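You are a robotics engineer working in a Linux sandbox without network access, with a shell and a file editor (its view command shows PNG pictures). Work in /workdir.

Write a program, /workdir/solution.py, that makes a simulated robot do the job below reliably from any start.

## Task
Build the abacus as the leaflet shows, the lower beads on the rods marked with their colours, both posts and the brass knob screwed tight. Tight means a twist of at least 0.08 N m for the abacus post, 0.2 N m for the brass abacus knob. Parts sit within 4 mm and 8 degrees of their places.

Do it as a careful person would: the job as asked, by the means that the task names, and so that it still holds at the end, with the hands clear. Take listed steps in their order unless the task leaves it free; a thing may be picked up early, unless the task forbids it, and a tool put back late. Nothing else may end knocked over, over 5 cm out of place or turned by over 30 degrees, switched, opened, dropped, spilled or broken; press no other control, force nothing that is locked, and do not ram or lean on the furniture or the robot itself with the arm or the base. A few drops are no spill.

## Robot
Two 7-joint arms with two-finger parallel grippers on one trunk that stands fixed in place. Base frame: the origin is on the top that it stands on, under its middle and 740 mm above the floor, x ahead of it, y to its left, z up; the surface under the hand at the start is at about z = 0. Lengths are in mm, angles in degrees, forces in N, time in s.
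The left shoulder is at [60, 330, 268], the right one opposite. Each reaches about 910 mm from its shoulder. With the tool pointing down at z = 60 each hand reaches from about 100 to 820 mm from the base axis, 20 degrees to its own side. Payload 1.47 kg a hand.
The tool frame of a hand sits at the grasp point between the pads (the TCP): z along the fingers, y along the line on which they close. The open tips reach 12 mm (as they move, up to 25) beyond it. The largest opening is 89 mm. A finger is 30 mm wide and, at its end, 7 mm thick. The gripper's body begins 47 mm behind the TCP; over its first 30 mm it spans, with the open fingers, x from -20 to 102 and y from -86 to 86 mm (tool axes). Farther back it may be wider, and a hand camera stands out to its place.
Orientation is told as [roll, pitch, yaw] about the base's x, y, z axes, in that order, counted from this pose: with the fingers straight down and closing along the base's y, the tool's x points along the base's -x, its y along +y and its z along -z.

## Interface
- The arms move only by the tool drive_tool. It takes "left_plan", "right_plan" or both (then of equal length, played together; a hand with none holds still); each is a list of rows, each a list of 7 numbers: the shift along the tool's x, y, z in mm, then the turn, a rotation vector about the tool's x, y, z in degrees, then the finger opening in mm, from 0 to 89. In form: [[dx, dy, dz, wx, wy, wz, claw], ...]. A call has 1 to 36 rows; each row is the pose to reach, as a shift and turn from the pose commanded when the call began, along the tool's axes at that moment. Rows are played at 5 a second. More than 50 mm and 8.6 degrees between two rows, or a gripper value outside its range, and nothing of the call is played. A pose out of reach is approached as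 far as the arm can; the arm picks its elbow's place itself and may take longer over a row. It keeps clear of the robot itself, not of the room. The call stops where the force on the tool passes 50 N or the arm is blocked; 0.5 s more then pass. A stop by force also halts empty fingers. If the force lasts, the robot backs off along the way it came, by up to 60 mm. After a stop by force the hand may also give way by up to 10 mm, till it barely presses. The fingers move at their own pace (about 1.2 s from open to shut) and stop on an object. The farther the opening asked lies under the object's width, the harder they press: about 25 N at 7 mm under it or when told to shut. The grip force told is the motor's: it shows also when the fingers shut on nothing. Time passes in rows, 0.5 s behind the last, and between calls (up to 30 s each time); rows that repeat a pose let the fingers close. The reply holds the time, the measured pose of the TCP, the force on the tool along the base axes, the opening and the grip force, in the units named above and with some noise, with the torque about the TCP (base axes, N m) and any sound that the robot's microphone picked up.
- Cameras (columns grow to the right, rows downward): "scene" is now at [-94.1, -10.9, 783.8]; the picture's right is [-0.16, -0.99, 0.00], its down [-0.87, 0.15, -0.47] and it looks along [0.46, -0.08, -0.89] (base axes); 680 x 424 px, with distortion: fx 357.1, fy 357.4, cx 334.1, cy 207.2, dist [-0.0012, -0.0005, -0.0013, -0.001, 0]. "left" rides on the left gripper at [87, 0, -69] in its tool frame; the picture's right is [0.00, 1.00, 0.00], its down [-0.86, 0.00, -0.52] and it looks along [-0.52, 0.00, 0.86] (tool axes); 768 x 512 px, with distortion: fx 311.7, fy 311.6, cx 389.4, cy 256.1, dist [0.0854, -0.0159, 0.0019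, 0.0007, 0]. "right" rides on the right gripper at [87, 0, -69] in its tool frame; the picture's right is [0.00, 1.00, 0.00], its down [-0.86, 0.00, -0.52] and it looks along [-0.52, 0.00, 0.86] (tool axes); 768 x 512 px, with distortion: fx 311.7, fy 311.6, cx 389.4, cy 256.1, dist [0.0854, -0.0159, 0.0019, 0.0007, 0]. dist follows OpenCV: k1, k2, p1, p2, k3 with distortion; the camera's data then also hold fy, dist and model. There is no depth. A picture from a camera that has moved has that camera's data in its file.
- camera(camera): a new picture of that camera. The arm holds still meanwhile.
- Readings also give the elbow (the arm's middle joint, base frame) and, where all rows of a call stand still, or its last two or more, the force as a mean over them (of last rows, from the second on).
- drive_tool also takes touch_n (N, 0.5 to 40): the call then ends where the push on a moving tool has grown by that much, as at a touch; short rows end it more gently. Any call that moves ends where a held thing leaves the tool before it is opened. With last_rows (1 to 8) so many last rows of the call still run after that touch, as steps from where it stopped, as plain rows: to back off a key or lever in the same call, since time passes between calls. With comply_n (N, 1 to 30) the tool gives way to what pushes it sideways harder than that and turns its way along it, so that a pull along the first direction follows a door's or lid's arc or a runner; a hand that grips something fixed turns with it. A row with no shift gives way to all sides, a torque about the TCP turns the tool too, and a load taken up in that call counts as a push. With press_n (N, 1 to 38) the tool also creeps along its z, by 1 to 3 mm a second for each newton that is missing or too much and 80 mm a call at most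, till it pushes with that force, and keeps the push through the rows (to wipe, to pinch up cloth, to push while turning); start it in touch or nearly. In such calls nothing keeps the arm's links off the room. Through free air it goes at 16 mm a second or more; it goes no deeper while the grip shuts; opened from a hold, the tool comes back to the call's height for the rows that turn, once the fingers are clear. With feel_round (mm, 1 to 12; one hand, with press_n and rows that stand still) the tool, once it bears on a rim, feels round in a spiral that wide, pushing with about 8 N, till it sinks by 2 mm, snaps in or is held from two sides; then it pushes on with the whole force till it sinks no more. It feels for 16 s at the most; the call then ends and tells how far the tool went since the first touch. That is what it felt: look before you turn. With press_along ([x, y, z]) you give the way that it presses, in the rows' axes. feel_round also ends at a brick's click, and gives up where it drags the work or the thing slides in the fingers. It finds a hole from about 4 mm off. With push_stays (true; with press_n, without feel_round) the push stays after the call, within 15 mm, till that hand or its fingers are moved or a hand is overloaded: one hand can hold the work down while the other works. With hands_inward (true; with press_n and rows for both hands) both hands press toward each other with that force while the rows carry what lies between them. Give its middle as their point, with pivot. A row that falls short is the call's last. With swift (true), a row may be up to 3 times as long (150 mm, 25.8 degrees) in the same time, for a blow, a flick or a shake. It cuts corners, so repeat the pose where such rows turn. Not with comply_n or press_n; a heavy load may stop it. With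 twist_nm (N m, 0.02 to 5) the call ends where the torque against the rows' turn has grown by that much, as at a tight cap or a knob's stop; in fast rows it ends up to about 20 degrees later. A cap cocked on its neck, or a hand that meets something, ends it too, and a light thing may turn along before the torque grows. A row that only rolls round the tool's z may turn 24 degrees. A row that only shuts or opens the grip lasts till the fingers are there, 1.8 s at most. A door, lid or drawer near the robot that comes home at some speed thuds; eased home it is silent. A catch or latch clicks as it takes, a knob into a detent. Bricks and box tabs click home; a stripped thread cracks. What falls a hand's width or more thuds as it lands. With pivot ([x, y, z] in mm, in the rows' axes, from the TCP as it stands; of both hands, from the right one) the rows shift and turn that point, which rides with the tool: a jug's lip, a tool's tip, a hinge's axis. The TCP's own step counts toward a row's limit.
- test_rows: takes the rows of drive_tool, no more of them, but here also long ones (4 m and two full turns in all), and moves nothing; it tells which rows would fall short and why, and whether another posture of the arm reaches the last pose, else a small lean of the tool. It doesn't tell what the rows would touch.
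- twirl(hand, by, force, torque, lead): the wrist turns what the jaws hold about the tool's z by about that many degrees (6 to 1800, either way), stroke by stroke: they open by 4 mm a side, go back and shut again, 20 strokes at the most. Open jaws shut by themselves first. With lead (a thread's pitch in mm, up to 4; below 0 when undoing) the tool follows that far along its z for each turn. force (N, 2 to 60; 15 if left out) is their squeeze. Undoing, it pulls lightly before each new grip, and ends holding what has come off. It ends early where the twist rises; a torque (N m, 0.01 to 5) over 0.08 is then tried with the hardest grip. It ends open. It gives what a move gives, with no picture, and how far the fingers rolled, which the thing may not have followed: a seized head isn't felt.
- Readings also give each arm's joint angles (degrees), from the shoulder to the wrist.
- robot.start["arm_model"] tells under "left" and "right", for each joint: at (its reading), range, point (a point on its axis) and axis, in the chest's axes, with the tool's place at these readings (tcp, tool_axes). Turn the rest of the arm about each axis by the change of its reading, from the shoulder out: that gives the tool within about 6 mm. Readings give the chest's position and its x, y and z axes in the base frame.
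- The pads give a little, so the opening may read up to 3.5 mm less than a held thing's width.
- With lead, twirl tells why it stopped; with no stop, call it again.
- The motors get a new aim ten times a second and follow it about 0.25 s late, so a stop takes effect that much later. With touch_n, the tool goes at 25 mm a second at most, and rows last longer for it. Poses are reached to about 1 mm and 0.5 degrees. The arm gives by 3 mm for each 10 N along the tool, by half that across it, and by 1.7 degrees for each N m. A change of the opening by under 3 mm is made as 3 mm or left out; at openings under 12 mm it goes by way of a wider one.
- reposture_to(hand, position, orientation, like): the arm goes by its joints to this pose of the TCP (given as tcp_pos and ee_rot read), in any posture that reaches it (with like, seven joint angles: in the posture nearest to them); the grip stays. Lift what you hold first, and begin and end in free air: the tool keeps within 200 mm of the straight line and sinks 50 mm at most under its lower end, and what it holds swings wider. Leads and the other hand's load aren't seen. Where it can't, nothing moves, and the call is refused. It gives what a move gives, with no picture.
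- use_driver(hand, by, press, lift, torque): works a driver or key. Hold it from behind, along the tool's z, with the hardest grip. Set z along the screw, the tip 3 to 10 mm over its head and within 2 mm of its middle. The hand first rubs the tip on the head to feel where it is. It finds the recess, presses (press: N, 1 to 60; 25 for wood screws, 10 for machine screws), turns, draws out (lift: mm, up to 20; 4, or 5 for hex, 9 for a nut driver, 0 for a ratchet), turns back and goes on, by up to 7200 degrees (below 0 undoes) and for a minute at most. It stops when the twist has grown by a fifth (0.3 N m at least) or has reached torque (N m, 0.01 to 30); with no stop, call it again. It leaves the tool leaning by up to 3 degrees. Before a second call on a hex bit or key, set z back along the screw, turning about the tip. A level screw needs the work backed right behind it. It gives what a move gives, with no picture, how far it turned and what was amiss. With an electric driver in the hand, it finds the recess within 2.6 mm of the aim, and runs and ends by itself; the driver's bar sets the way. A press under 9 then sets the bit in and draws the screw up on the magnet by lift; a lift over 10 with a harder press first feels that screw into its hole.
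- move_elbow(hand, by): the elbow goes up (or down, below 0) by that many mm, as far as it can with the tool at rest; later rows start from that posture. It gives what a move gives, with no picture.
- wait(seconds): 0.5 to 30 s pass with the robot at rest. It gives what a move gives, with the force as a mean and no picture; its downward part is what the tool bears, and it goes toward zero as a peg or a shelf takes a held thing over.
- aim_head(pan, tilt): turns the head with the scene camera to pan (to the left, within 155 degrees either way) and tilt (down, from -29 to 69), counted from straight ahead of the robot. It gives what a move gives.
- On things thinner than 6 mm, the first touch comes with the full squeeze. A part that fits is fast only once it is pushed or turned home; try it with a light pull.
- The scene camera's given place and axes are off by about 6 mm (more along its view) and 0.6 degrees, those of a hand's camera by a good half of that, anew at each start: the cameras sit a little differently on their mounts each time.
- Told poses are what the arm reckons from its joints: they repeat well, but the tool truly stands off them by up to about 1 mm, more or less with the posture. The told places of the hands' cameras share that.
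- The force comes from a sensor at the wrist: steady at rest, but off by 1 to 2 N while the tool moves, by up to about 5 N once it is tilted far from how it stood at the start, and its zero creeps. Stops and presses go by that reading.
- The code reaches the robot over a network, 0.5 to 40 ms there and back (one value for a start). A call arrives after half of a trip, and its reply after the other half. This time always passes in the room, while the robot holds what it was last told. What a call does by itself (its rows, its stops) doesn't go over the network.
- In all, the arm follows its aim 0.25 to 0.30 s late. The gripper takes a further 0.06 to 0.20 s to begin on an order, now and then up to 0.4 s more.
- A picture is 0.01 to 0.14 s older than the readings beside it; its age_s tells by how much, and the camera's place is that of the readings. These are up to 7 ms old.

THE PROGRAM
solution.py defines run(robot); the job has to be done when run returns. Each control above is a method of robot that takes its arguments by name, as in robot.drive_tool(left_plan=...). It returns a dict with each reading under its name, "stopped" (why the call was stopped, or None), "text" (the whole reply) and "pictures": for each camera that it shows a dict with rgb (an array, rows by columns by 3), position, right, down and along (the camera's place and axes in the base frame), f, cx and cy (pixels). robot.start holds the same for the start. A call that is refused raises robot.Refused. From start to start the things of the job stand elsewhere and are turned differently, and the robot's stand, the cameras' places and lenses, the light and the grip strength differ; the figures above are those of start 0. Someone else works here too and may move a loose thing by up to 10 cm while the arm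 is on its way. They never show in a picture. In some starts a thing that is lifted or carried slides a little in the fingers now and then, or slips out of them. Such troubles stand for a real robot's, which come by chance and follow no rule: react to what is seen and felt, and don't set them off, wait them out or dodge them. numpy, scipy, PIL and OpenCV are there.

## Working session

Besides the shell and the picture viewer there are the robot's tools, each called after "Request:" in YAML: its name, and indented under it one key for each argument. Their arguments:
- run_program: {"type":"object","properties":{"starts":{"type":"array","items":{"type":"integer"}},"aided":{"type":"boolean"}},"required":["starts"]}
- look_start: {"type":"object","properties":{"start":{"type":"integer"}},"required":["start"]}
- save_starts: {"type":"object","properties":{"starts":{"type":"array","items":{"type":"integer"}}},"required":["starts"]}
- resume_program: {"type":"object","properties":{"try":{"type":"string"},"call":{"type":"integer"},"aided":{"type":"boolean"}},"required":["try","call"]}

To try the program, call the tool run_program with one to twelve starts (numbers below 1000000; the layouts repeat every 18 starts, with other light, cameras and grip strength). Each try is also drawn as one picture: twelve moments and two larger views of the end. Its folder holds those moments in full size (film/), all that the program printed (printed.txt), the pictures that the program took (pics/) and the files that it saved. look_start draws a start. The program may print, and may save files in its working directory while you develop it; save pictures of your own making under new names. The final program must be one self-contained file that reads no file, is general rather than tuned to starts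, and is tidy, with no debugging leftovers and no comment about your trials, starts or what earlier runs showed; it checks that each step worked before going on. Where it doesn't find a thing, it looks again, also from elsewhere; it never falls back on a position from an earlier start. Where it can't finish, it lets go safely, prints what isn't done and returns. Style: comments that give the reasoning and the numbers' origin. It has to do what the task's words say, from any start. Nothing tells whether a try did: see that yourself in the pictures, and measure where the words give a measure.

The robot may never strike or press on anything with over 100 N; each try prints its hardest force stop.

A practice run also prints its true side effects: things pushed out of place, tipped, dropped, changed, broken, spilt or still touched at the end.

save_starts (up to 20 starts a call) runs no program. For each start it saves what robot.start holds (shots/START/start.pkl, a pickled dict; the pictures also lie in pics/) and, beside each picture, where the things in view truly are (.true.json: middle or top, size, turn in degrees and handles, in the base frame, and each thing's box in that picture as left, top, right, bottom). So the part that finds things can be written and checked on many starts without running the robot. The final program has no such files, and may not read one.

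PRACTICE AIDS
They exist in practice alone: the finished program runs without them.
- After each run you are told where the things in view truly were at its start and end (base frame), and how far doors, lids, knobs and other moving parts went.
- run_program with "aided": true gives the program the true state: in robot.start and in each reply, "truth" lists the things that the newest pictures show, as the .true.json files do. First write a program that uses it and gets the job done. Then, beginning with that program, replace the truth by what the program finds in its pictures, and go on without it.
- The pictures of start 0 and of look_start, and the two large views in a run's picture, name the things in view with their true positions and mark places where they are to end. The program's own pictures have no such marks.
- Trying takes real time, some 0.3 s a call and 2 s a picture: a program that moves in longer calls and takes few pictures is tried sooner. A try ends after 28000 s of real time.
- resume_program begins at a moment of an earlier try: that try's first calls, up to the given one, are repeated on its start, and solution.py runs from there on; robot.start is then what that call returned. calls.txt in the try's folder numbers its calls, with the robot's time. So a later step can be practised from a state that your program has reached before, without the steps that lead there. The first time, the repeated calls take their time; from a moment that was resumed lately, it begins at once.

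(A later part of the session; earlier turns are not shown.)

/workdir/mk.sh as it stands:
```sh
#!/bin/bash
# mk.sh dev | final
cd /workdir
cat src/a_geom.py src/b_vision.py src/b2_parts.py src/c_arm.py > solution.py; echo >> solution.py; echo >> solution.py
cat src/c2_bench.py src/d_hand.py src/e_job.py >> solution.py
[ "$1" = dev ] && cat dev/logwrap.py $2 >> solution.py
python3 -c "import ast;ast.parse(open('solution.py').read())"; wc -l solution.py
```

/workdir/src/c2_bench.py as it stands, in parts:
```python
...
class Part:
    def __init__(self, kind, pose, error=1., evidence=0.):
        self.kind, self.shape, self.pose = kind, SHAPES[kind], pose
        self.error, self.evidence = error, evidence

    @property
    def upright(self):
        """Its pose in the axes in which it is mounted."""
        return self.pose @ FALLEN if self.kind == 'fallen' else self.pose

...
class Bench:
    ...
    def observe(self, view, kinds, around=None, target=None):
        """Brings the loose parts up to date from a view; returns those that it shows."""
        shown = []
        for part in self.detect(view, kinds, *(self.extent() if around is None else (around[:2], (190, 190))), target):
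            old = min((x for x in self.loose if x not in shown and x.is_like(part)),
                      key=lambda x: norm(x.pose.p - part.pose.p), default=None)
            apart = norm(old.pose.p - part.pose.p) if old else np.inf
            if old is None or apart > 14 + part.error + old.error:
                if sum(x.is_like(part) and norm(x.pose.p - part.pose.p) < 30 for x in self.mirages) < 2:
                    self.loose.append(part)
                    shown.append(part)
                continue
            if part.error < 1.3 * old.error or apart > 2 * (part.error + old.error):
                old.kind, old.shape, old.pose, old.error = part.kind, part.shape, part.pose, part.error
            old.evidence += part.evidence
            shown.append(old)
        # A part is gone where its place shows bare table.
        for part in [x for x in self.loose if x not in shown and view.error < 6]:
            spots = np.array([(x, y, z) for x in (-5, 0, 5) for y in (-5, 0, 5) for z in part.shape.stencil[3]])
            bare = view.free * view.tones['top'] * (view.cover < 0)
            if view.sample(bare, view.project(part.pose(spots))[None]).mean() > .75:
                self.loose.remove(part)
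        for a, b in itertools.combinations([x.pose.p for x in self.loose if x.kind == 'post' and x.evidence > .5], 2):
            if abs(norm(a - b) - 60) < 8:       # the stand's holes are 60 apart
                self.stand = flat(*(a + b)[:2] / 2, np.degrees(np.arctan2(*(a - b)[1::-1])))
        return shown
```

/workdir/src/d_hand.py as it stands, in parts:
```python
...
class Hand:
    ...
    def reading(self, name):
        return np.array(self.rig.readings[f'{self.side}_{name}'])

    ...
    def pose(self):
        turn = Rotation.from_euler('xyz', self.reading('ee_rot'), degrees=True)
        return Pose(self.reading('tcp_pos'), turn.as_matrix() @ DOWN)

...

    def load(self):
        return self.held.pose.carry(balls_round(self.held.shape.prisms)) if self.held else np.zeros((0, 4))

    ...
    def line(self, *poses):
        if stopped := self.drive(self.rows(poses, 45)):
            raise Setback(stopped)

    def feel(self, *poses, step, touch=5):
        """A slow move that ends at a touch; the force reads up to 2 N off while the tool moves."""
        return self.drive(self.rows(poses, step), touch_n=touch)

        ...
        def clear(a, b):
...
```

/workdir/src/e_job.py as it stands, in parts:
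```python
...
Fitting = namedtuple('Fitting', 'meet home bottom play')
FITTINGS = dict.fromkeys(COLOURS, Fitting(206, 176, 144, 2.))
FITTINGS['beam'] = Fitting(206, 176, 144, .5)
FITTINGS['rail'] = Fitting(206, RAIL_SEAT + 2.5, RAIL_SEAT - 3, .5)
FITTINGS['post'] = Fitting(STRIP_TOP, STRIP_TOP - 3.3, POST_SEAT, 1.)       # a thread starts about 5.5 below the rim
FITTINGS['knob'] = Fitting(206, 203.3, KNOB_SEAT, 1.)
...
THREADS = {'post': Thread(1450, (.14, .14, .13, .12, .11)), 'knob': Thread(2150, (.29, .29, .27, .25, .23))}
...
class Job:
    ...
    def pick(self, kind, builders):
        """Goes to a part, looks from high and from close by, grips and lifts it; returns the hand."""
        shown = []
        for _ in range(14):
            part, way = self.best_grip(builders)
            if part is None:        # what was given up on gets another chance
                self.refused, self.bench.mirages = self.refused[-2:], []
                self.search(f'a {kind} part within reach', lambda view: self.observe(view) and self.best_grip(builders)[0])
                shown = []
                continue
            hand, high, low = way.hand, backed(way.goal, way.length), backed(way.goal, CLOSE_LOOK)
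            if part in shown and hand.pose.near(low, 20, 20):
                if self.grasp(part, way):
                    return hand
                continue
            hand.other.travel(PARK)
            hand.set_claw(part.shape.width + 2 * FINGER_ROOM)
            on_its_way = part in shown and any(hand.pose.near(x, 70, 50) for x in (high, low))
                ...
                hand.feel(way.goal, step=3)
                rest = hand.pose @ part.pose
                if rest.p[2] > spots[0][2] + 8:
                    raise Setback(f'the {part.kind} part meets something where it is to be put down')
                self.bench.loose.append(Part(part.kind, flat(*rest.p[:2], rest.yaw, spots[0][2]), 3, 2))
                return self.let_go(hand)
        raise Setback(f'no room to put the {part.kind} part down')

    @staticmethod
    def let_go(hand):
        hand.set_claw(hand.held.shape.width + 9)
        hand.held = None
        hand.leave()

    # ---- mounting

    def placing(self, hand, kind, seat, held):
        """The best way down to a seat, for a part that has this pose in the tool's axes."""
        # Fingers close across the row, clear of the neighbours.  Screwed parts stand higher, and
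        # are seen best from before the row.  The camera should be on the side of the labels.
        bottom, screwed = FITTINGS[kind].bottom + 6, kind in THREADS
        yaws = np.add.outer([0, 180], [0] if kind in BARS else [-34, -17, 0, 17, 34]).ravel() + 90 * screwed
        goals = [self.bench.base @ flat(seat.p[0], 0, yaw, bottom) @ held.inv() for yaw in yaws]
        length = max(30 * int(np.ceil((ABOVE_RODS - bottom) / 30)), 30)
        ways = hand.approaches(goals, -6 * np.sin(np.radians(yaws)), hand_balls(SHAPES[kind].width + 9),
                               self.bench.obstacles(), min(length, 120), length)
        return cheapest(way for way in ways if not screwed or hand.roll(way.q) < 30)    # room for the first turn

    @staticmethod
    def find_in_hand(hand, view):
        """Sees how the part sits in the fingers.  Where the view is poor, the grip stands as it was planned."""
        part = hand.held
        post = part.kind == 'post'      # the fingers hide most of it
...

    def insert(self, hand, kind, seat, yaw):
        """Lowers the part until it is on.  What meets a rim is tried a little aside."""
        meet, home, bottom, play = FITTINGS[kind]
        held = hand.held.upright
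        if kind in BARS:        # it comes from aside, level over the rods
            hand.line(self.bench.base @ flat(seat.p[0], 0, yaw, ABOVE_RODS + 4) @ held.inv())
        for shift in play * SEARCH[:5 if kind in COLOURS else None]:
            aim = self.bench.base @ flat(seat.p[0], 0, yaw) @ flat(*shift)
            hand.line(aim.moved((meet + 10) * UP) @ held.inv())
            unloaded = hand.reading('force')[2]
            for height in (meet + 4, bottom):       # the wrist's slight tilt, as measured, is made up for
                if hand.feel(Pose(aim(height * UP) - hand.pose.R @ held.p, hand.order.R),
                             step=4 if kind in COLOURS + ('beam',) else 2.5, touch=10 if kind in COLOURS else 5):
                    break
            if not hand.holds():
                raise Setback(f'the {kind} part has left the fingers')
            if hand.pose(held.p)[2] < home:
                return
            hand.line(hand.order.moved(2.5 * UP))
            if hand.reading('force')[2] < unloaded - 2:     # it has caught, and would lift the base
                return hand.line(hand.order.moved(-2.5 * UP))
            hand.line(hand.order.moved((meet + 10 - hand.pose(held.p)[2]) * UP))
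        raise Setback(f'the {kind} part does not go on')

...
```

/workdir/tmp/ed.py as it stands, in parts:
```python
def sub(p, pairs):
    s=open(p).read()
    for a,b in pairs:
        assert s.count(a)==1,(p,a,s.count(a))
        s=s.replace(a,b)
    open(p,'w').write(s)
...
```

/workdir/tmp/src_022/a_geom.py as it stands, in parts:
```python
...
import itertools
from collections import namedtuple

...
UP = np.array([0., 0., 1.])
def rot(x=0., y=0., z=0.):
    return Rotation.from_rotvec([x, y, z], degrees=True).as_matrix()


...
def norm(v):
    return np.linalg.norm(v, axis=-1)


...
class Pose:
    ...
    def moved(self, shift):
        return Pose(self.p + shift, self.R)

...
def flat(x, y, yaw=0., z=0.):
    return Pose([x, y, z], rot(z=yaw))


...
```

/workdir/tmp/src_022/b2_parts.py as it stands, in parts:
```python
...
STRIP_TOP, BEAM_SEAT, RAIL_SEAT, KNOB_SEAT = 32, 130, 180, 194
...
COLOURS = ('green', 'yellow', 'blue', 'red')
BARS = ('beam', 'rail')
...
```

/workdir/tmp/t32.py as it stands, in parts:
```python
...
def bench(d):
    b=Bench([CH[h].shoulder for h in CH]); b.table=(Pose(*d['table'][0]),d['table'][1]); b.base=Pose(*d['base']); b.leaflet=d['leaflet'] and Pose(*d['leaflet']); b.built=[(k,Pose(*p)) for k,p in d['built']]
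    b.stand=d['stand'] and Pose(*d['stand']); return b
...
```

View /workdir/tmp/o.png

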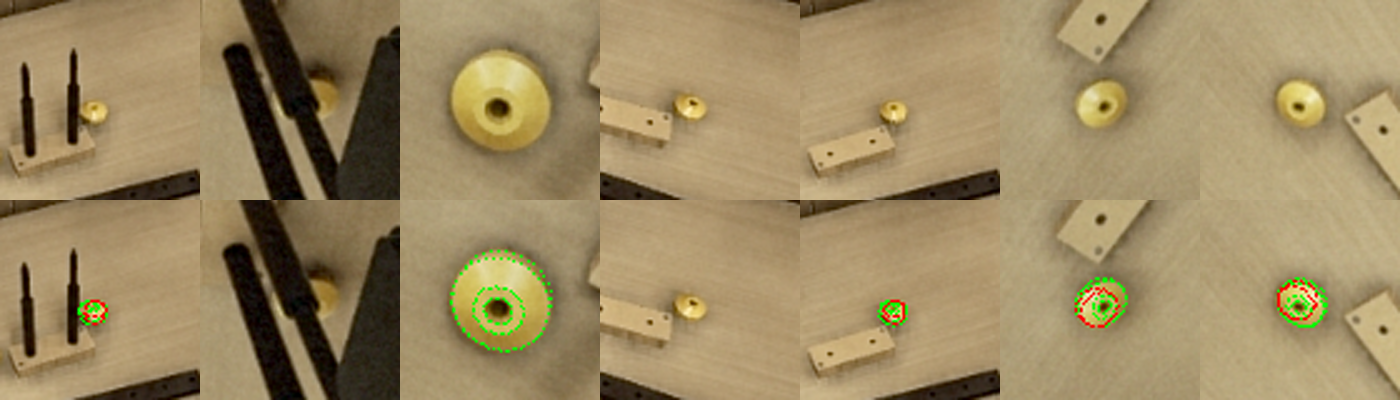

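```bash
cd /workdir; cat > tmp/e1.py <<'E'
exec(open('/workdir/tmp/ed.py').read())
sub('src/a_geom.py',[('from collections import namedtuple','from collections import Counter, namedtuple')])
sub('src/c2_bench.py',[
('''        self.error, self.evidence = error, evidence
''','''        self.error, self.evidence = error, evidence
        self.votes = Counter({kind: evidence / error})      # what the views took it for; sharp ones count more
'''),
('''            if part.error < 1.3 * old.error or apart > 2 * (part.error + old.error):
                old.kind, old.shape, old.pose, old.error = part.kind, part.shape, part.pose, part.error
''','''            old.votes += part.votes
            sharper = part.error < 1.3 * old.error or apart > 2 * (part.error + old.error)
            if max(old.votes, key=old.votes.get) == part.kind and (sharper or part.kind != old.kind):
                old.kind, old.shape, old.pose, old.error = part.kind, part.shape, part.pose, part.error
''')])
sub('src/e_job.py',[
('''                self.refused, self.bench.mirages = self.refused[-2:], []
''','''                self.refused, self.bench.mirages = self.refused[-2:], []
                for other in self.bench.loose:
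                    other.votes.clear()
'''),
('''FITTINGS['beam'] = Fitting(206, 176, 144, .5)
FITTINGS['rail'] = Fitting(206, RAIL_SEAT + 2.5, RAIL_SEAT - 3, .5)
''','''FITTINGS['beam'] = Fitting(206, 165, 144, .5)                   # shoulders at 194 and 179 can catch it
FITTINGS['rail'] = Fitting(206, RAIL_SEAT + 7, RAIL_SEAT - 5, .5)   # it may have slid by a few mm in the fingers
'''),
('''    def insert(self, hand, kind, seat, yaw):''','''    @staticmethod
    def ease_down(hand, unloaded):
        """Frees a bar that has caught on a shoulder of a rod or a post; returns whether it is on.

        It has 1 of play above the shoulder and .5 below.  It steps the way that the rods push it, or else feels round.
        """
        fitting = FITTINGS[hand.held.kind]
        for angle in range(0, 1400, 140):
            hand.line(hand.order.moved(2.5 * UP))
            push = (hand.reading('force') - unloaded) * [1, 1, 0]
            hand.line(hand.order.moved(push / norm(push) if norm(push) > .9 else .7 * rot(z=angle)[0]))
            hand.feel(hand.order.moved((fitting.bottom - hand.underside()) * UP), step=2.5)
            if hand.underside() < fitting.home:
                return True
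        return False

    def insert(self, hand, kind, seat, yaw):'''),
('''            unloaded = hand.reading('force')[2]
''','''            unloaded = hand.reading('force')
'''),
('''            if hand.pose(held.p)[2] < home:
                return
            hand.line(hand.order.moved(2.5 * UP))
            if hand.reading('force')[2] < unloaded - 2:     # it has caught, and would lift the base
                return hand.line(hand.order.moved(-2.5 * UP))
            hand.line(hand.order.moved((meet + 10 - hand.pose(held.p)[2]) * UP))
''','''            if hand.underside() < home:
                return
            if kind in BARS and hand.underside() < meet - 6 and self.ease_down(hand, unloaded):
                return
            hand.line(hand.order.moved(2.5 * UP))
            if kind in THREADS and hand.reading('force')[2] < unloaded[2] - 2:      # its thread has taken hold
                return hand.line(hand.order.moved(-2.5 * UP))
            hand.line(hand.order.moved((meet + 10 - hand.underside()) * UP))
''')])
sub('src/d_hand.py',[
('''    def load(self):''','''    def underside(self):
        """The held part's height over the table."""
        return self.pose(self.held.upright.p)[2]

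    def load(self):''')])
E
python tmp/e1.py; ./mk.sh dev; grep -n "mount: DONE blue" runs/024_start30/log.txt | tail -1; grep -n "" runs/024_start30/calls.txt | sed -n '1,3p'; for s in 30 38 32 35; do t=$(grep "mount: DONE blue" runs/024_start$s/log.txt | tail -1 | awk '{print $1}'); echo $s $t; awk -v t=$t '{print}' runs/024_start$s/calls.txt | grep -E " ${t%.*}\.[0-9] " | head -3; done;  grep -vE "fit_base|aim_he|observe" runs/024_start38/log.txt | awk '($1>490 && $1<530) || ($1>712 && $1<740)' | cut -c1-160 | head -60
```

```text
1722 solution.py
654:  756.4 mount: DONE blue [44.  0. 92.] real 1324 (1.1s)
1:1 3.5 s reposture_to
2:2 7.0 s reposture_to
3:3 8.3 s aim_head
30 756.4
459 756.4 s wait
460 756.4 s camera
38 821.5
500 821.5 s wait
501 821.5 s camera
32 715.0
427 715.0 s wait
428 715.0 s camera
35 831.2
503 831.2 s wait
504 831.2 s camera
  490.3   drive_  l [411.7, -140.1, 242.1] [-0.1, -0.1, -116.9] g35.5 F[-0.1, 0.4, -0.6] q[51, 23, 2, 85, -1, 73, 117]    
  491.3   drive_* l [412.4, -140.9, 236.5] [-0.1, -0.1, -116.9] g35.5 F[0.0, 0.2, -0.4] q[51, 23, 2, 85, -1, 72, 117]    
  495.3   drive_* l [411.9, -140.7, 169.7] [-0.1, -0.1, -116.9] g35.5 F[0.2, 0.1, -0.3] q[51, 26, 2, 93, -1, 62, 117]    
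  495.3 insert: yellow at [ -0.2   0.  143.6][ -0.1   0.1 146.2] (0.0s)
  496.5   drive_  l [411.9, -140.8, 170.9] [-0.1, -0.1, -116.9] g44.4 F[0.2, 0.3, -0.2] q[51, 25, 2, 93, -1, 62, 117] {'heard': 'thud'}   
  497.9   drive_  l [411.6, -140.1, 265.8] [-0.2, -0.1, -116.9] g44.4 F[0.1, 0.2, -0.7] q[51, 22, 2, 81, -1, 76, 117]    
  498.9   PIC 42 left is_seated
  498.9 find_base: True [ 412.2 -139.6    0. ][ 0.  0. 97.] (0.0s)
  498.9     seatfit 0.87
  498.9     seatfit 0.27
  498.9     seatfit 0.32
  498.9 is_seated: True (0.1s)
  498.9 mount: DONE yellow [ 0.  0. 32.] real 814 (2.2s)
  498.9 best_grip: yellow [293.9 -52.3   0. ][0. 0. 0.] ev 10.9 left cost 4 len 240.0 [293.9 -52.3  26.5][   0.    0. -150.] (0.3s)
  500.5   drive_  l [411.8, -140.3, 265.9] [-0.1, -0.1, -116.9] g49.6 F[0.3, 0.4, -0.1] q[51, 23, 2, 81, -1, 76, 117]    
  502.1   drive_  l [293.7, -52.1, 266.4] [0.6, 0.0, -150.1] g49.6 F[0.3, 0.2, 0.0] q[51, -6, 7, 117, 1, 68, 88]    
  503.1   PIC 43 left pick
  503.1 best_grip: yellow [293.9 -52.3   0. ][0. 0. 0.] ev 11.8 left cost 3 len 240.0 [293.9 -52.3  26.5][   0.    0. -150.] (0.3s)
  504.4   drive_  l [294.2, -52.2, 266.2] [0.4, -0.1, -150.0] g49.6 F[0.2, 0.2, -0.3] q[51, -6, 7, 117, 1, 68, 88]    
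  505.8   drive_  l [294.2, -51.8, 86.9] [-0.1, 0.0, -150.0] g49.6 F[0.1, 0.3, -0.6] q[50, 9, 8, 132, -2, 39, 90]    
  506.9   PIC 44 left pick
  506.9 best_grip: yellow [295.1 -52.8   0. ][0. 0. 0.] ev 12.5 left cost 1 len 240.0 [295.1 -52.8  26.5][   0.    0. -150.] (0.2s)
  506.9   test_rows every row is in reach
  510.6   drive_* l [295.2, -53.0, 26.3] [0.0, 0.0, -150.0] g49.6 F[0.2, 0.1, -0.1] q[51, 17, 7, 133, -4, 30, 92]    
  511.9   drive_  l [295.3, -53.1, 26.3] [0.0, 0.0, -150.0] g0.0 F[0.0, 0.3, -0.1] q[51, 17, 7, 133, -4, 30, 92]    
  511.9 PRINT Trying again: the fingers missed the yellow part
  513.5   drive_  l [295.2, -53.1, 26.3] [0.0, 0.0, -150.0] g44.9 F[0.1, 0.3, -0.2] q[51, 17, 7, 133, -4, 30, 92]    
  515.5   drive_  l [294.8, -52.2, 265.9] [0.1, 0.0, -150.0] g44.9 F[0.2, 0.3, -0.7] q[48, -5, 10, 117, 1, 69, 88]    
  516.5   PIC 45 left recover
  516.5 best_grip: yellow [172.4 -17.1   0. ][0. 0. 0.] ev 11.6 left cost 4 len 240.0 [172.4 -17.1  26.5][   0.    0. -165.] (0.3s)
  518.5   drive_  l [294.9, -52.5, 266.1] [0.0, 0.0, -150.0] g49.6 F[0.2, 0.6, -0.3] q[48, -5, 10, 116, 1, 69, 88]    
  519.7   drive_  l [172.4, -16.6, 266.3] [-0.1, 0.2, -165.2] g49.6 F[0.0, -0.3, -0.3] q[58, -22, 12, 132, 4, 70, 83]    
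  520.7   PIC 46 left pick
  520.7 best_grip: yellow [173.  -15.9   0. ][0. 0. 0.] ev 12.4 left cost 4 len 240.0 [173.  -15.9  26.5][   0.    0. -165.] (0.3s)
  522.0   drive_  l [172.4, -16.8, 266.3] [-0.1, 0.0, -165.0] g49.6 F[0.3, -0.1, -0.4] q[58, -22, 12, 132, 5, 70, 83]    
  523.4   drive_  l [172.5, -15.9, 86.7] [-0.2, -0.1, -165.1] g49.6 F[0.1, -0.1, 0.1] q[56, -6, 16, 149, 3, 36, 85]    
  524.5   PIC 47 left pick
  524.5 best_grip: yellow [172.6 -16.5   0. ][0. 0. 0.] ev 13.2 left cost 1 len 240.0 [172.6 -16.5  26.5][  0.   0. 180.] (0.3s)
  524.5   test_rows every row is in reach
  528.3   drive_* l [172.8, -15.9, 26.3] [-0.3, -0.1, 180.0] g49.6 F[0.0, 0.2, -0.2] q[56, 6, 15, 151, -3, 24, 74]    
  529.4   drive_  l [172.8, -15.9, 26.5] [-0.2, -0.1, 180.0] g35.2 F[0.0, 0.2, 0.2] q[56, 6, 15, 151, -3, 24, 74]    
  712.5   drive_  r [278.8, 314.3, 86.4] [0.0, -0.3, -89.9] g50.4 F[-0.4, 0.3, -0.7] q[68, 52, 6, 63, -5, 65, -16]    
  713.6   PIC 72 right pick
  713.6 best_grip: blue [278.6 314.6   0. ][0. 0. 0.] ev 5.1 right cost 2 len 210.0 [278.6 314.6  26.5][  0.   0. -90.] (0.1s)
  713.6   test_rows every row is in reach
  716.9   drive_* r [279.1, 314.6, 27.1] [0.0, -0.2, -90.0] g50.4 F[-0.3, 0.1, -0.4] q[68, 56, 6, 65, -6, 59, -16]    
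  718.3   drive_  r [279.0, 314.6, 27.2] [0.0, -0.2, -90.0] g36.0 F[-0.5, -0.1, -0.1] q[68, 56, 6, 65, -6, 59, -16]    
  721.1   drive_  r [278.8, 315.0, 235.7] [0.0, -0.2, -90.0] g36.0 F[-0.6, 0.3, -0.4] q[69, 52, 7, 38, -6, 90, -17]    
  722.8   repost  r [404.2, 135.0, 289.1] [1.4, -0.3, -93.4] g0.0 F[2.2, -1.2, 1.7] q[48, 20, 7, 81, -4, 78, -31] {'heard': 'thud'} STOP stopped (right hand): t
  722.8 PRINT Trying again: stopped (right hand): the held thing left the tool; the commanded pose is now the measured one
  725.2   drive_  r [413.8, 129.7, 292.9] [2.0, 0.1, -94.5] g45.1 F[-0.8, 0.1, -0.1] q[48, 20, 7, 81, -4, 78, -31]    
  726.2   PIC 73 right recover
  726.2 best_grip: blue [267.3  90.9   0. ][0. 0. 0.] ev 0.5 right cost 4 len 240.0 [267.3  90.9  26.5][  0.   0. -45.] (0.1s)
  727.9   drive_  r [413.8, 129.7, 292.8] [2.0, 0.1, -94.5] g49.9 F[-0.9, 0.3, -0.4] q[48, 20, 7, 81, -4, 78, -31]    
  730.7   drive_  r [258.3, 95.8, 265.3] [-0.4, 0.5, -43.9] g49.9 F[-0.2, 0.4, -0.4] q[49, -1, 16, 112, 1, 69, -72]    
  730.7 PRINT Trying another grip: the right arm stays short of its aim
  730.7 best_grip: blue [267.3  90.9   0. ][0. 0. 0.] ev 0.5 right cost 3 len 240.0 [267.3  90.9  26.5][  0.   0. -15.] (0.1s)
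  731.6   drive_  r [258.3, 95.8, 265.2] [-0.4, 0.5, -43.9] g49.9 F[-0.2, 0.4, -0.2] q[49, -1, 16, 112, 1, 69, -72]    
  733.0   drive_  r [267.6, 91.2, 266.5] [-0.3, 0.2, -15.2] g49.9 F[-0.7, 0.5, -0.3] q[48, -1, 16, 112, 0, 70, -101]    
  734.0   PIC 74 right pick
```

```bash
cd /workdir; cat > tmp/x_bars.py <<'E'

# dev only: no beads, and the bars are aimed a little off
_sv=Job.survey
def _sv2(self):
    _sv(self); self.todo=[x for x in self.todo if x[0] not in COLOURS]; self.keep=[x for x in self.bench.loose if x.kind in COLOURS]
Job.survey=_sv2
_ob=Job.observe
def _ob2(self,view,around=None,target=None):
    todo=self.todo; self.todo=todo+[(c,None) for c in COLOURS]
    try: return _ob(self,view,around,target)
    finally: self.todo=todo
Job.observe=_ob2
_ins=Job.insert
def _ins2(self,hand,kind,seat,yaw):
    if kind in BARS:
        rng=np.random.default_rng(int(abs(hand.pose.p[0]*1000))); a=rng.uniform(0,6.28)
        self.bench.base=self.bench.base@flat(.8*np.cos(a),.8*np.sin(a),rng.normal(0,.3))
    return _ins(self,hand,kind,seat,yaw)
Job.insert=_ins2
E
./mk.sh dev tmp/x_bars.py
```

```text
1741 solution.py
```

Request:
run_program:
  starts: [30,26,32,35,38,42,43,46]
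  aided: true

```text
start 30: the program ran to its end; ended at 639 s after 291 calls; force stops 0; side effects: none; picture: runs/025_start30/film.png
truly, at the start (base frame, mm): toy abacus base middle [410.0, -80.0, 103.0], turned -90.0 degrees; green abacus bead middle [535.0, -140.0, 10.0], turned 175.0 degrees; green abacus bead middle [354.0, 202.0, 10.0], turned -17.0 degrees; green abacus bead middle [407.0, -404.0, 10.0], turned 106.0 degrees; green abacus bead middle [177.0, 263.0, 10.0], turned -91.0 degrees; yellow abacus bead middle [295.0, -155.0, 10.0], turned 4.0 degrees; yellow abacus bead middle [205.0, -427.0, 10.0], turned 81.0 degrees; yellow abacus bead middle [218.0, -173.0, 10.0], turned -172.0 degrees; yellow abacus bead middle [545.0, 166.0, 10.0], turned 82.0 degrees; blue abacus bead middle [429.0, 114.0, 10.0], turned 19.0 degrees; blue abacus bead middle [316.0, -310.0, 10.0], turned 63.0 degrees; blue abacus bead middle [170.0, 164.0, 10.0], turned 172.0 degrees; blue abacus bead middle [327.0, 49.0, 10.0], turned 21.0 degrees; red abacus bead middle [447.0, -237.0, 10.0], turned 169.0 degrees; red abacus bead middle [341.0, 292.0, 10.0], turned 41.0 degrees; red abacus bead middle [265.0, 309.0, 10.0], turned 98.0 degrees
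truly, at the end (base frame, mm): toy abacus base middle [410.0, -80.0, 103.0], turned -90.0 degrees; green abacus bead middle [535.0, -140.0, 10.0], turned 175.0 degrees; green abacus bead middle [354.0, 202.0, 10.0], turned -17.0 degrees; green abacus bead middle [407.0, -404.0, 10.0], turned 106.0 degrees; green abacus bead middle [177.0, 263.0, 10.0], turned -91.0 degrees; yellow abacus bead middle [295.0, -155.0, 10.0], turned 4.0 degrees; yellow abacus bead middle [205.0, -427.0, 10.0], turned 81.0 degrees; yellow abacus bead middle [218.0, -173.0, 10.0], turned -172.0 degrees; yellow abacus bead middle [545.0, 166.0, 10.0], turned 82.0 degrees; blue abacus bead middle [429.0, 114.0, 10.0], turned 19.0 degrees; blue abacus bead middle [316.0, -310.0, 10.0], turned 63.0 degrees; blue abacus bead middle [170.0, 164.0, 10.0], turned 172.0 degrees; blue abacus bead middle [327.0, 49.0, 10.0], turned 21.0 degrees; red abacus bead middle [447.0, -237.0, 10.0], turned 169.0 degrees; red abacus bead middle [341.0, 292.0, 10.0], turned 41.0 degrees; red abacus bead middle [265.0, 309.0, 10.0], turned 98.0 degrees
636 The abacus is built.

start 26: the program ran to its end; ended at 612 s after 276 calls; force stops 0; side effects: none; picture: runs/025_start26/film.png
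truly, at the start (base frame, mm): toy abacus base middle [436.0, -206.0, 103.0], turned -94.0 degrees; green abacus bead middle [547.0, -232.0, 10.0], turned 116.0 degrees; green abacus bead middle [296.0, -306.0, 10.0], turned 138.0 degrees; green abacus bead middle [357.0, -53.0, 10.0], turned 96.0 degrees; yellow abacus bead middle [523.0, -585.0, 10.0], turned -21.0 degrees; yellow abacus bead middle [118.0, 58.0, 10.0], turned -67.0 degrees; blue abacus bead middle [273.0, -50.0, 10.0], turned -98.0 degrees; blue abacus bead middle [234.0, -255.0, 10.0], turned 175.0 degrees; blue abacus bead middle [319.0, 16.0, 10.0], turned 171.0 degrees; blue abacus bead middle [246.0, -110.0, 10.0], turned -6.0 degrees; red abacus bead middle [338.0, -175.0, 10.0], turned 30.0 degrees; red abacus bead middle [528.0, -47.0, 10.0], turned -5.0 degrees; red abacus bead middle [537.0, -157.0, 10.0], turned 153.0 degrees; white abacus beam middle [469.0, 67.0, 6.0], turned -92.0 degrees; black abacus rail middle [383.0, -526.0, 7.0], turned 99.0 degrees; abacus post middle [520.0, -460.0, 94.0], turned -90.0 degrees
truly, at the end (base frame, mm): toy abacus base middle [436.0, -206.0, 103.0], turned -94.0 degrees; green abacus bead middle [547.0, -232.0, 10.0], turned 116.0 degrees; green abacus bead middle [296.0, -306.0, 10.0], turned 138.0 degrees; green abacus bead middle [205.0, -461.0, 10.0], turned 103.0 degrees; green abacus bead middle [357.0, -53.0, 10.0], turned 96.0 degrees; yellow abacus bead middle [523.0, -585.0, 10.0], turned -21.0 degrees; yellow abacus bead middle [254.0, -374.0, 10.0], turned 34.0 degrees; yellow abacus bead middle [178.0, -392.0, 10.0], turned 135.0 degrees; yellow abacus bead middle [118.0, 58.0, 10.0], turned -67.0 degrees; blue abacus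 bead middle [273.0, -50.0, 10.0], turned -98.0 degrees; blue abacus bead middle [234.0, -255.0, 10.0], turned 175.0 degrees; blue abacus bead middle [319.0, 16.0, 10.0], turned 171.0 degrees; blue abacus bead middle [246.0, -110.0, 10.0], turned -6.0 degrees; red abacus bead middle [338.0, -175.0, 10.0], turned 30.0 degrees; red abacus bead middle [528.0, -47.0, 10.0], turned -5.0 degrees; red abacus bead middle [537.0, -157.0, 10.0], turned 153.0 degrees
608 The abacus is built.

start 32: the program ran to its end; ended at 610 s after 268 calls; force stops 0; side effects: none; picture: runs/025_start32/film.png
truly, at the start (base frame, mm): toy abacus base middle [425.0, -165.0, 103.0], turned -89.0 degrees; green abacus bead middle [436.0, 156.0, 10.0], turned 73.0 degrees; green abacus bead middle [532.0, -261.0, 10.0], turned 169.0 degrees; green abacus bead middle [242.0, -188.0, 10.0], turned 118.0 degrees; green abacus bead middle [314.0, -37.0, 10.0], turned -82.0 degrees; yellow abacus bead middle [257.0, -265.0, 10.0], turned 161.0 degrees; yellow abacus bead middle [237.0, -496.0, 10.0], turned -162.0 degrees; yellow abacus bead middle [415.0, -316.0, 10.0], turned -178.0 degrees; yellow abacus bead middle [501.0, 36.0, 10.0], turned -167.0 degrees; blue abacus bead middle [237.0, -103.0, 10.0], turned -92.0 degrees; blue abacus bead middle [306.0, -199.0, 10.0], turned -168.0 degrees; blue abacus bead middle [166.0, -25.0, 10.0], turned 74.0 degrees; blue abacus bead middle [67.0, 88.0, 10.0], turned -175.0 degrees; red abacus bead middle [227.0, 19.0, 10.0], turned 106.0 degrees; red abacus bead middle [409.0, 39.0, 10.0], turned -171.0 degrees; white abacus beam middle [305.0, 209.0, 6.0], turned 85.0 degrees
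truly, at the end (base frame, mm): toy abacus base middle [425.0, -165.0, 103.0], turned -89.0 degrees; green abacus bead middle [436.0, 156.0, 10.0], turned 73.0 degrees; green abacus bead middle [532.0, -261.0, 10.0], turned 169.0 degrees; green abacus bead middle [242.0, -188.0, 10.0], turned 118.0 degrees; green abacus bead middle [314.0, -37.0, 10.0], turned -82.0 degrees; yellow abacus bead middle [257.0, -265.0, 10.0], turned 161.0 degrees; yellow abacus bead middle [237.0, -496.0, 10.0], turned -162.0 degrees; yellow abacus bead middle [415.0, -316.0, 10.0], turned -178.0 degrees; yellow abacus bead middle [501.0, 36.0, 10.0], turned -167.0 degrees; blue abacus bead middle [237.0, -103.0, 10.0], turned -92.0 degrees; blue abacus bead middle [306.0, -199.0, 10.0], turned -168.0 degrees; blue abacus bead middle [166.0, -25.0, 10.0], turned 74.0 degrees; blue abacus bead middle [67.0, 88.0, 10.0], turned -175.0 degrees; red abacus bead middle [227.0, 19.0, 10.0], turned 106.0 degrees; red abacus bead middle [409.0, 39.0, 10.0], turned -171.0 degrees; white abacus beam middle [425.0, -164.0, 136.0], turned 91.0 degrees
606 The abacus is built.

start 35: the program ran to its end; ended at 638 s after 290 calls; force stops 0; side effects: none; picture: runs/025_start35/film.png
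truly, at the start (base frame, mm): toy abacus base middle [423.0, 152.0, 103.0], turned -83.0 degrees; green abacus bead middle [265.0, 400.0, 10.0], turned 65.0 degrees; green abacus bead middle [180.0, 42.0, 10.0], turned 126.0 degrees; green abacus bead middle [537.0, -48.0, 10.0], turned -9.0 degrees; green abacus bead middle [311.0, 252.0, 10.0], turned -90.0 degrees; yellow abacus bead middle [315.0, -42.0, 10.0], turned -156.0 degrees; yellow abacus bead middle [110.0, -99.0, 10.0], turned -40.0 degrees; yellow abacus bead middle [303.0, 109.0, 10.0], turned -54.0 degrees; yellow abacus bead middle [345.0, 317.0, 10.0], turned 16.0 degrees; blue abacus bead middle [226.0, 118.0, 10.0], turned 162.0 degrees; blue abacus bead middle [543.0, 125.0, 10.0], turned 88.0 degrees; blue abacus bead middle [147.0, 238.0, 10.0], turned -112.0 degrees; red abacus bead middle [87.0, 14.0, 10.0], turned -14.0 degrees; red abacus bead middle [428.0, 573.0, 10.0], turned -157.0 degrees; white abacus beam middle [461.0, 404.0, 6.0], turned 44.0 degrees; black abacus rail middle [299.0, -306.0, 7.0], turned 38.0 degrees
truly, at the end (base frame, mm): toy abacus base middle [422.0, 151.0, 103.0], turned -83.0 degrees; green abacus bead middle [265.0, 400.0, 10.0], turned 65.0 degrees; green abacus bead middle [180.0, 42.0, 10.0], turned 126.0 degrees; green abacus bead middle [537.0, -48.0, 10.0], turned -9.0 degrees; green abacus bead middle [311.0, 252.0, 10.0], turned -90.0 degrees; yellow abacus bead middle [315.0, -42.0, 10.0], turned -156.0 degrees; yellow abacus bead middle [110.0, -99.0, 10.0], turned -40.0 degrees; yellow abacus bead middle [303.0, 109.0, 10.0], turned -54.0 degrees; yellow abacus bead middle [345.0, 317.0, 10.0], turned 16.0 degrees; blue abacus bead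 middle [226.0, 118.0, 10.0], turned 162.0 degrees; blue abacus bead middle [543.0, 125.0, 10.0], turned 88.0 degrees; blue abacus bead middle [147.0, 238.0, 10.0], turned -112.0 degrees; red abacus bead middle [87.0, 14.0, 10.0], turned -14.0 degrees; red abacus bead middle [428.0, 573.0, 10.0], turned -157.0 degrees; red abacus bead middle [137.0, 404.0, 10.0], turned -177.0 degrees; white abacus beam middle [422.0, 151.0, 136.0], turned 97.0 degrees
634 The abacus is built.

start 38: the program ran to its end; ended at 700 s after 329 calls; force stops 0; side effects: none; picture: runs/025_start38/film.png
truly, at the start (base frame, mm): toy abacus base middle [413.0, -141.0, 103.0], turned 97.0 degrees; green abacus bead middle [-32.0, 118.0, 10.0], turned 83.0 degrees; green abacus bead middle [178.0, 119.0, 10.0], turned -96.0 degrees; green abacus bead middle [302.0, -429.0, 10.0], turned 109.0 degrees; green abacus bead middle [291.0, 65.0, 10.0], turned -143.0 degrees; yellow abacus bead middle [260.0, -172.0, 10.0], turned -118.0 degrees; yellow abacus bead middle [296.0, -53.0, 10.0], turned -43.0 degrees; yellow abacus bead middle [173.0, -17.0, 10.0], turned -44.0 degrees; blue abacus bead middle [331.0, 133.0, 10.0], turned 73.0 degrees; blue abacus bead middle [281.0, -266.0, 10.0], turned -9.0 degrees; blue abacus bead middle [104.0, 230.0, 10.0], turned 96.0 degrees; blue abacus bead middle [278.0, 314.0, 10.0], turned 70.0 degrees; red abacus bead middle [220.0, -439.0, 10.0], turned -114.0 degrees; red abacus bead middle [62.0, -64.0, 10.0], turned 170.0 degrees; red abacus bead middle [402.0, 98.0, 10.0], turned -93.0 degrees; white abacus beam middle [483.0, 197.0, 6.0], turned -167.0 degrees
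truly, at the end (base frame, mm): toy abacus base middle [412.0, -141.0, 103.0], turned 96.0 degrees; green abacus bead middle [-32.0, 118.0, 10.0], turned 83.0 degrees; green abacus bead middle [178.0, 119.0, 10.0], turned -96.0 degrees; green abacus bead middle [302.0, -429.0, 10.0], turned 109.0 degrees; green abacus bead middle [291.0, 65.0, 10.0], turned -143.0 degrees; yellow abacus bead middle [260.0, -172.0, 10.0], turned -118.0 degrees; yellow abacus bead middle [296.0, -53.0, 10.0], turned -43.0 degrees; yellow abacus bead middle [173.0, -17.0, 10.0], turned -44.0 degrees; blue abacus bead middle [331.0, 133.0, 10.0], turned 73.0 degrees; blue abacus bead middle [281.0, -266.0, 10.0], turned -9.0 degrees; blue abacus bead middle [104.0, 230.0, 10.0], turned 96.0 degrees; blue abacus bead middle [278.0, 314.0, 10.0], turned 70.0 degrees; red abacus bead middle [220.0, -439.0, 10.0], turned -114.0 degrees; red abacus bead middle [62.0, -64.0, 10.0], turned 170.0 degrees; red abacus bead middle [402.0, 98.0, 10.0], turned -93.0 degrees; white abacus beam middle [412.0, -140.0, 136.0], turned 96.0 degrees
438 Trying again: stopped in row 7 (right hand): the held thing left the tool; the commanded pose is now the measured one
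695 The abacus is built.

start 42: the program ran to its end; ended at 731 s after 402 calls; force stops 0; side effects: none; picture: runs/025_start42/film.png
truly, at the start (base frame, mm): toy abacus base middle [344.0, -197.0, 103.0], turned -88.0 degrees; green abacus bead middle [218.0, 40.0, 10.0], turned 148.0 degrees; green abacus bead middle [469.0, -95.0, 10.0], turned -148.0 degrees; green abacus bead middle [482.0, -351.0, 10.0], turned -16.0 degrees; green abacus bead middle [94.0, -2.0, 10.0], turned -37.0 degrees; yellow abacus bead middle [207.0, -341.0, 10.0], turned -118.0 degrees; yellow abacus bead middle [571.0, -523.0, 10.0], turned 50.0 degrees; yellow abacus bead middle [184.0, -100.0, 10.0], turned 120.0 degrees; yellow abacus bead middle [169.0, 115.0, 10.0], turned 62.0 degrees; blue abacus bead middle [236.0, -175.0, 10.0], turned -163.0 degrees; blue abacus bead middle [112.0, -188.0, 10.0], turned 129.0 degrees; blue abacus bead middle [286.0, -22.0, 10.0], turned 23.0 degrees; blue abacus bead middle [372.0, -5.0, 10.0], turned 85.0 degrees; red abacus bead middle [205.0, -577.0, 10.0], turned 61.0 degrees; red abacus bead middle [294.0, 253.0, 10.0], turned -36.0 degrees; red abacus bead middle [305.0, 190.0, 10.0], turned 175.0 degrees
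truly, at the end (base frame, mm): toy abacus base middle [344.0, -196.0, 103.0], turned -87.0 degrees; green abacus bead middle [218.0, 40.0, 10.0], turned 148.0 degrees; green abacus bead middle [469.0, -95.0, 10.0], turned -148.0 degrees; green abacus bead middle [482.0, -351.0, 10.0], turned -16.0 degrees; green abacus bead middle [94.0, -2.0, 10.0], turned -37.0 degrees; yellow abacus bead middle [207.0, -341.0, 10.0], turned -118.0 degrees; yellow abacus bead middle [571.0, -523.0, 10.0], turned 50.0 degrees; yellow abacus bead middle [184.0, -100.0, 10.0], turned 120.0 degrees; yellow abacus bead middle [169.0, 115.0, 10.0], turned 62.0 degrees; blue abacus bead middle [236.0, -175.0, 10.0], turned -163.0 degrees; blue abacus bead middle [112.0, -188.0, 10.0], turned 129.0 degrees; blue abacus bead middle [286.0, -22.0, 10.0], turned 23.0 degrees; blue abacus bead middle [372.0, -5.0, 10.0], turned 85.0 degrees; red abacus bead middle [205.0, -577.0, 10.0], turned 61.0 degrees; red abacus bead middle [294.0, 253.0, 10.0], turned -36.0 degrees; red abacus bead middle [305.0, 190.0, 10.0], turned 175.0 degrees
400 Trying again: no grip on a post part
614 Trying again: the rail part is not on its seat
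727 Stopped: a rail part within reach is not to be found. Not mounted: rail, knob.

start 43: the program ran to its end; ended at 677 s after 317 calls; force stops 0; side effects: none; picture: runs/025_start43/film.png
truly, at the start (base frame, mm): toy abacus base middle [407.0, -99.0, 103.0], turned -89.0 degrees; green abacus bead middle [231.0, 121.0, 10.0], turned -27.0 degrees; green abacus bead middle [550.0, 220.0, 10.0], turned 109.0 degrees; green abacus bead middle [78.0, -142.0, 10.0], turned -130.0 degrees; green abacus bead middle [75.0, 118.0, 10.0], turned 19.0 degrees; yellow abacus bead middle [312.0, -267.0, 10.0], turned 87.0 degrees; yellow abacus bead middle [387.0, 71.0, 10.0], turned -24.0 degrees; yellow abacus bead middle [227.0, -9.0, 10.0], turned 100.0 degrees; yellow abacus bead middle [367.0, 160.0, 10.0], turned 45.0 degrees; blue abacus bead middle [555.0, 18.0, 10.0], turned -76.0 degrees; blue abacus bead middle [638.0, -309.0, 10.0], turned 47.0 degrees; blue abacus bead middle [224.0, 336.0, 10.0], turned -107.0 degrees; blue abacus bead middle [286.0, -140.0, 10.0], turned -162.0 degrees; red abacus bead middle [543.0, -100.0, 10.0], turned 66.0 degrees; red abacus bead middle [166.0, 213.0, 10.0], turned -161.0 degrees; red abacus bead middle [250.0, 195.0, 10.0], turned 118.0 degrees
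truly, at the end (base frame, mm): toy abacus base middle [406.0, -100.0, 103.0], turned -89.0 degrees; green abacus bead middle [231.0, 121.0, 10.0], turned -27.0 degrees; green abacus bead middle [550.0, 220.0, 10.0], turned 109.0 degrees; green abacus bead middle [78.0, -142.0, 10.0], turned -130.0 degrees; green abacus bead middle [75.0, 118.0, 10.0], turned 19.0 degrees; yellow abacus bead middle [312.0, -267.0, 10.0], turned 87.0 degrees; yellow abacus bead middle [387.0, 71.0, 10.0], turned -24.0 degrees; yellow abacus bead middle [227.0, -9.0, 10.0], turned 100.0 degrees; yellow abacus bead middle [367.0, 160.0, 10.0], turned 45.0 degrees; blue abacus bead middle [555.0, 18.0, 10.0], turned -76.0 degrees; blue abacus bead middle [638.0, -309.0, 10.0], turned 47.0 degrees; blue abacus bead middle [224.0, 336.0, 10.0], turned -107.0 degrees; blue abacus bead middle [286.0, -140.0, 10.0], turned -162.0 degrees; red abacus bead middle [543.0, -100.0, 10.0], turned 66.0 degrees; red abacus bead middle [166.0, 213.0, 10.0], turned -161.0 degrees; red abacus bead middle [250.0, 195.0, 10.0], turned 118.0 degrees
673 The abacus is built.

start 46: the program ran to its end; ended at 634 s after 300 calls; force stops 0; side effects: none; picture: runs/025_start46/film.png
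truly, at the start (base frame, mm): toy abacus base middle [417.0, 26.0, 103.0], turned -85.0 degrees; green abacus bead middle [232.0, 293.0, 10.0], turned -24.0 degrees; green abacus bead middle [122.0, 125.0, 10.0], turned 169.0 degrees; green abacus bead middle [305.0, -366.0, 10.0], turned -146.0 degrees; green abacus bead middle [304.0, 252.0, 10.0], turned -34.0 degrees; yellow abacus bead middle [520.0, -91.0, 10.0], turned 60.0 degrees; yellow abacus bead middle [186.0, 141.0, 10.0], turned -23.0 degrees; yellow abacus bead middle [62.0, -207.0, 10.0], turned -19.0 degrees; yellow abacus bead middle [257.0, 411.0, 10.0], turned -60.0 degrees; blue abacus bead middle [420.0, 296.0, 10.0], turned -160.0 degrees; blue abacus bead middle [300.0, -288.0, 10.0], turned -156.0 degrees; blue abacus bead middle [443.0, 406.0, 10.0], turned 97.0 degrees; blue abacus bead middle [142.0, 228.0, 10.0], turned 179.0 degrees; red abacus bead middle [210.0, -83.0, 10.0], turned 105.0 degrees; red abacus bead middle [311.0, 1.0, 10.0], turned 8.0 degrees; red abacus bead middle [516.0, 138.0, 10.0], turned -129.0 degrees
truly, at the end (base frame, mm): toy abacus base middle [417.0, 26.0, 103.0], turned -85.0 degrees; green abacus bead middle [232.0, 293.0, 10.0], turned -24.0 degrees; green abacus bead middle [122.0, 125.0, 10.0], turned 169.0 degrees; green abacus bead middle [305.0, -366.0, 10.0], turned -146.0 degrees; green abacus bead middle [304.0, 252.0, 10.0], turned -34.0 degrees; yellow abacus bead middle [520.0, -91.0, 10.0], turned 60.0 degrees; yellow abacus bead middle [186.0, 141.0, 10.0], turned -23.0 degrees; yellow abacus bead middle [62.0, -207.0, 10.0], turned -19.0 degrees; yellow abacus bead middle [257.0, 411.0, 10.0], turned -60.0 degrees; blue abacus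 bead middle [420.0, 296.0, 10.0], turned -160.0 degrees; blue abacus bead middle [300.0, -288.0, 10.0], turned -156.0 degrees; blue abacus bead middle [443.0, 406.0, 10.0], turned 97.0 degrees; blue abacus bead middle [142.0, 228.0, 10.0], turned 179.0 degrees; red abacus bead middle [210.0, -83.0, 10.0], turned 105.0 degrees; red abacus bead middle [311.0, 1.0, 10.0], turned 8.0 degrees; red abacus bead middle [516.0, 138.0, 10.0], turned -129.0 degrees
630 The abacus is built.
```

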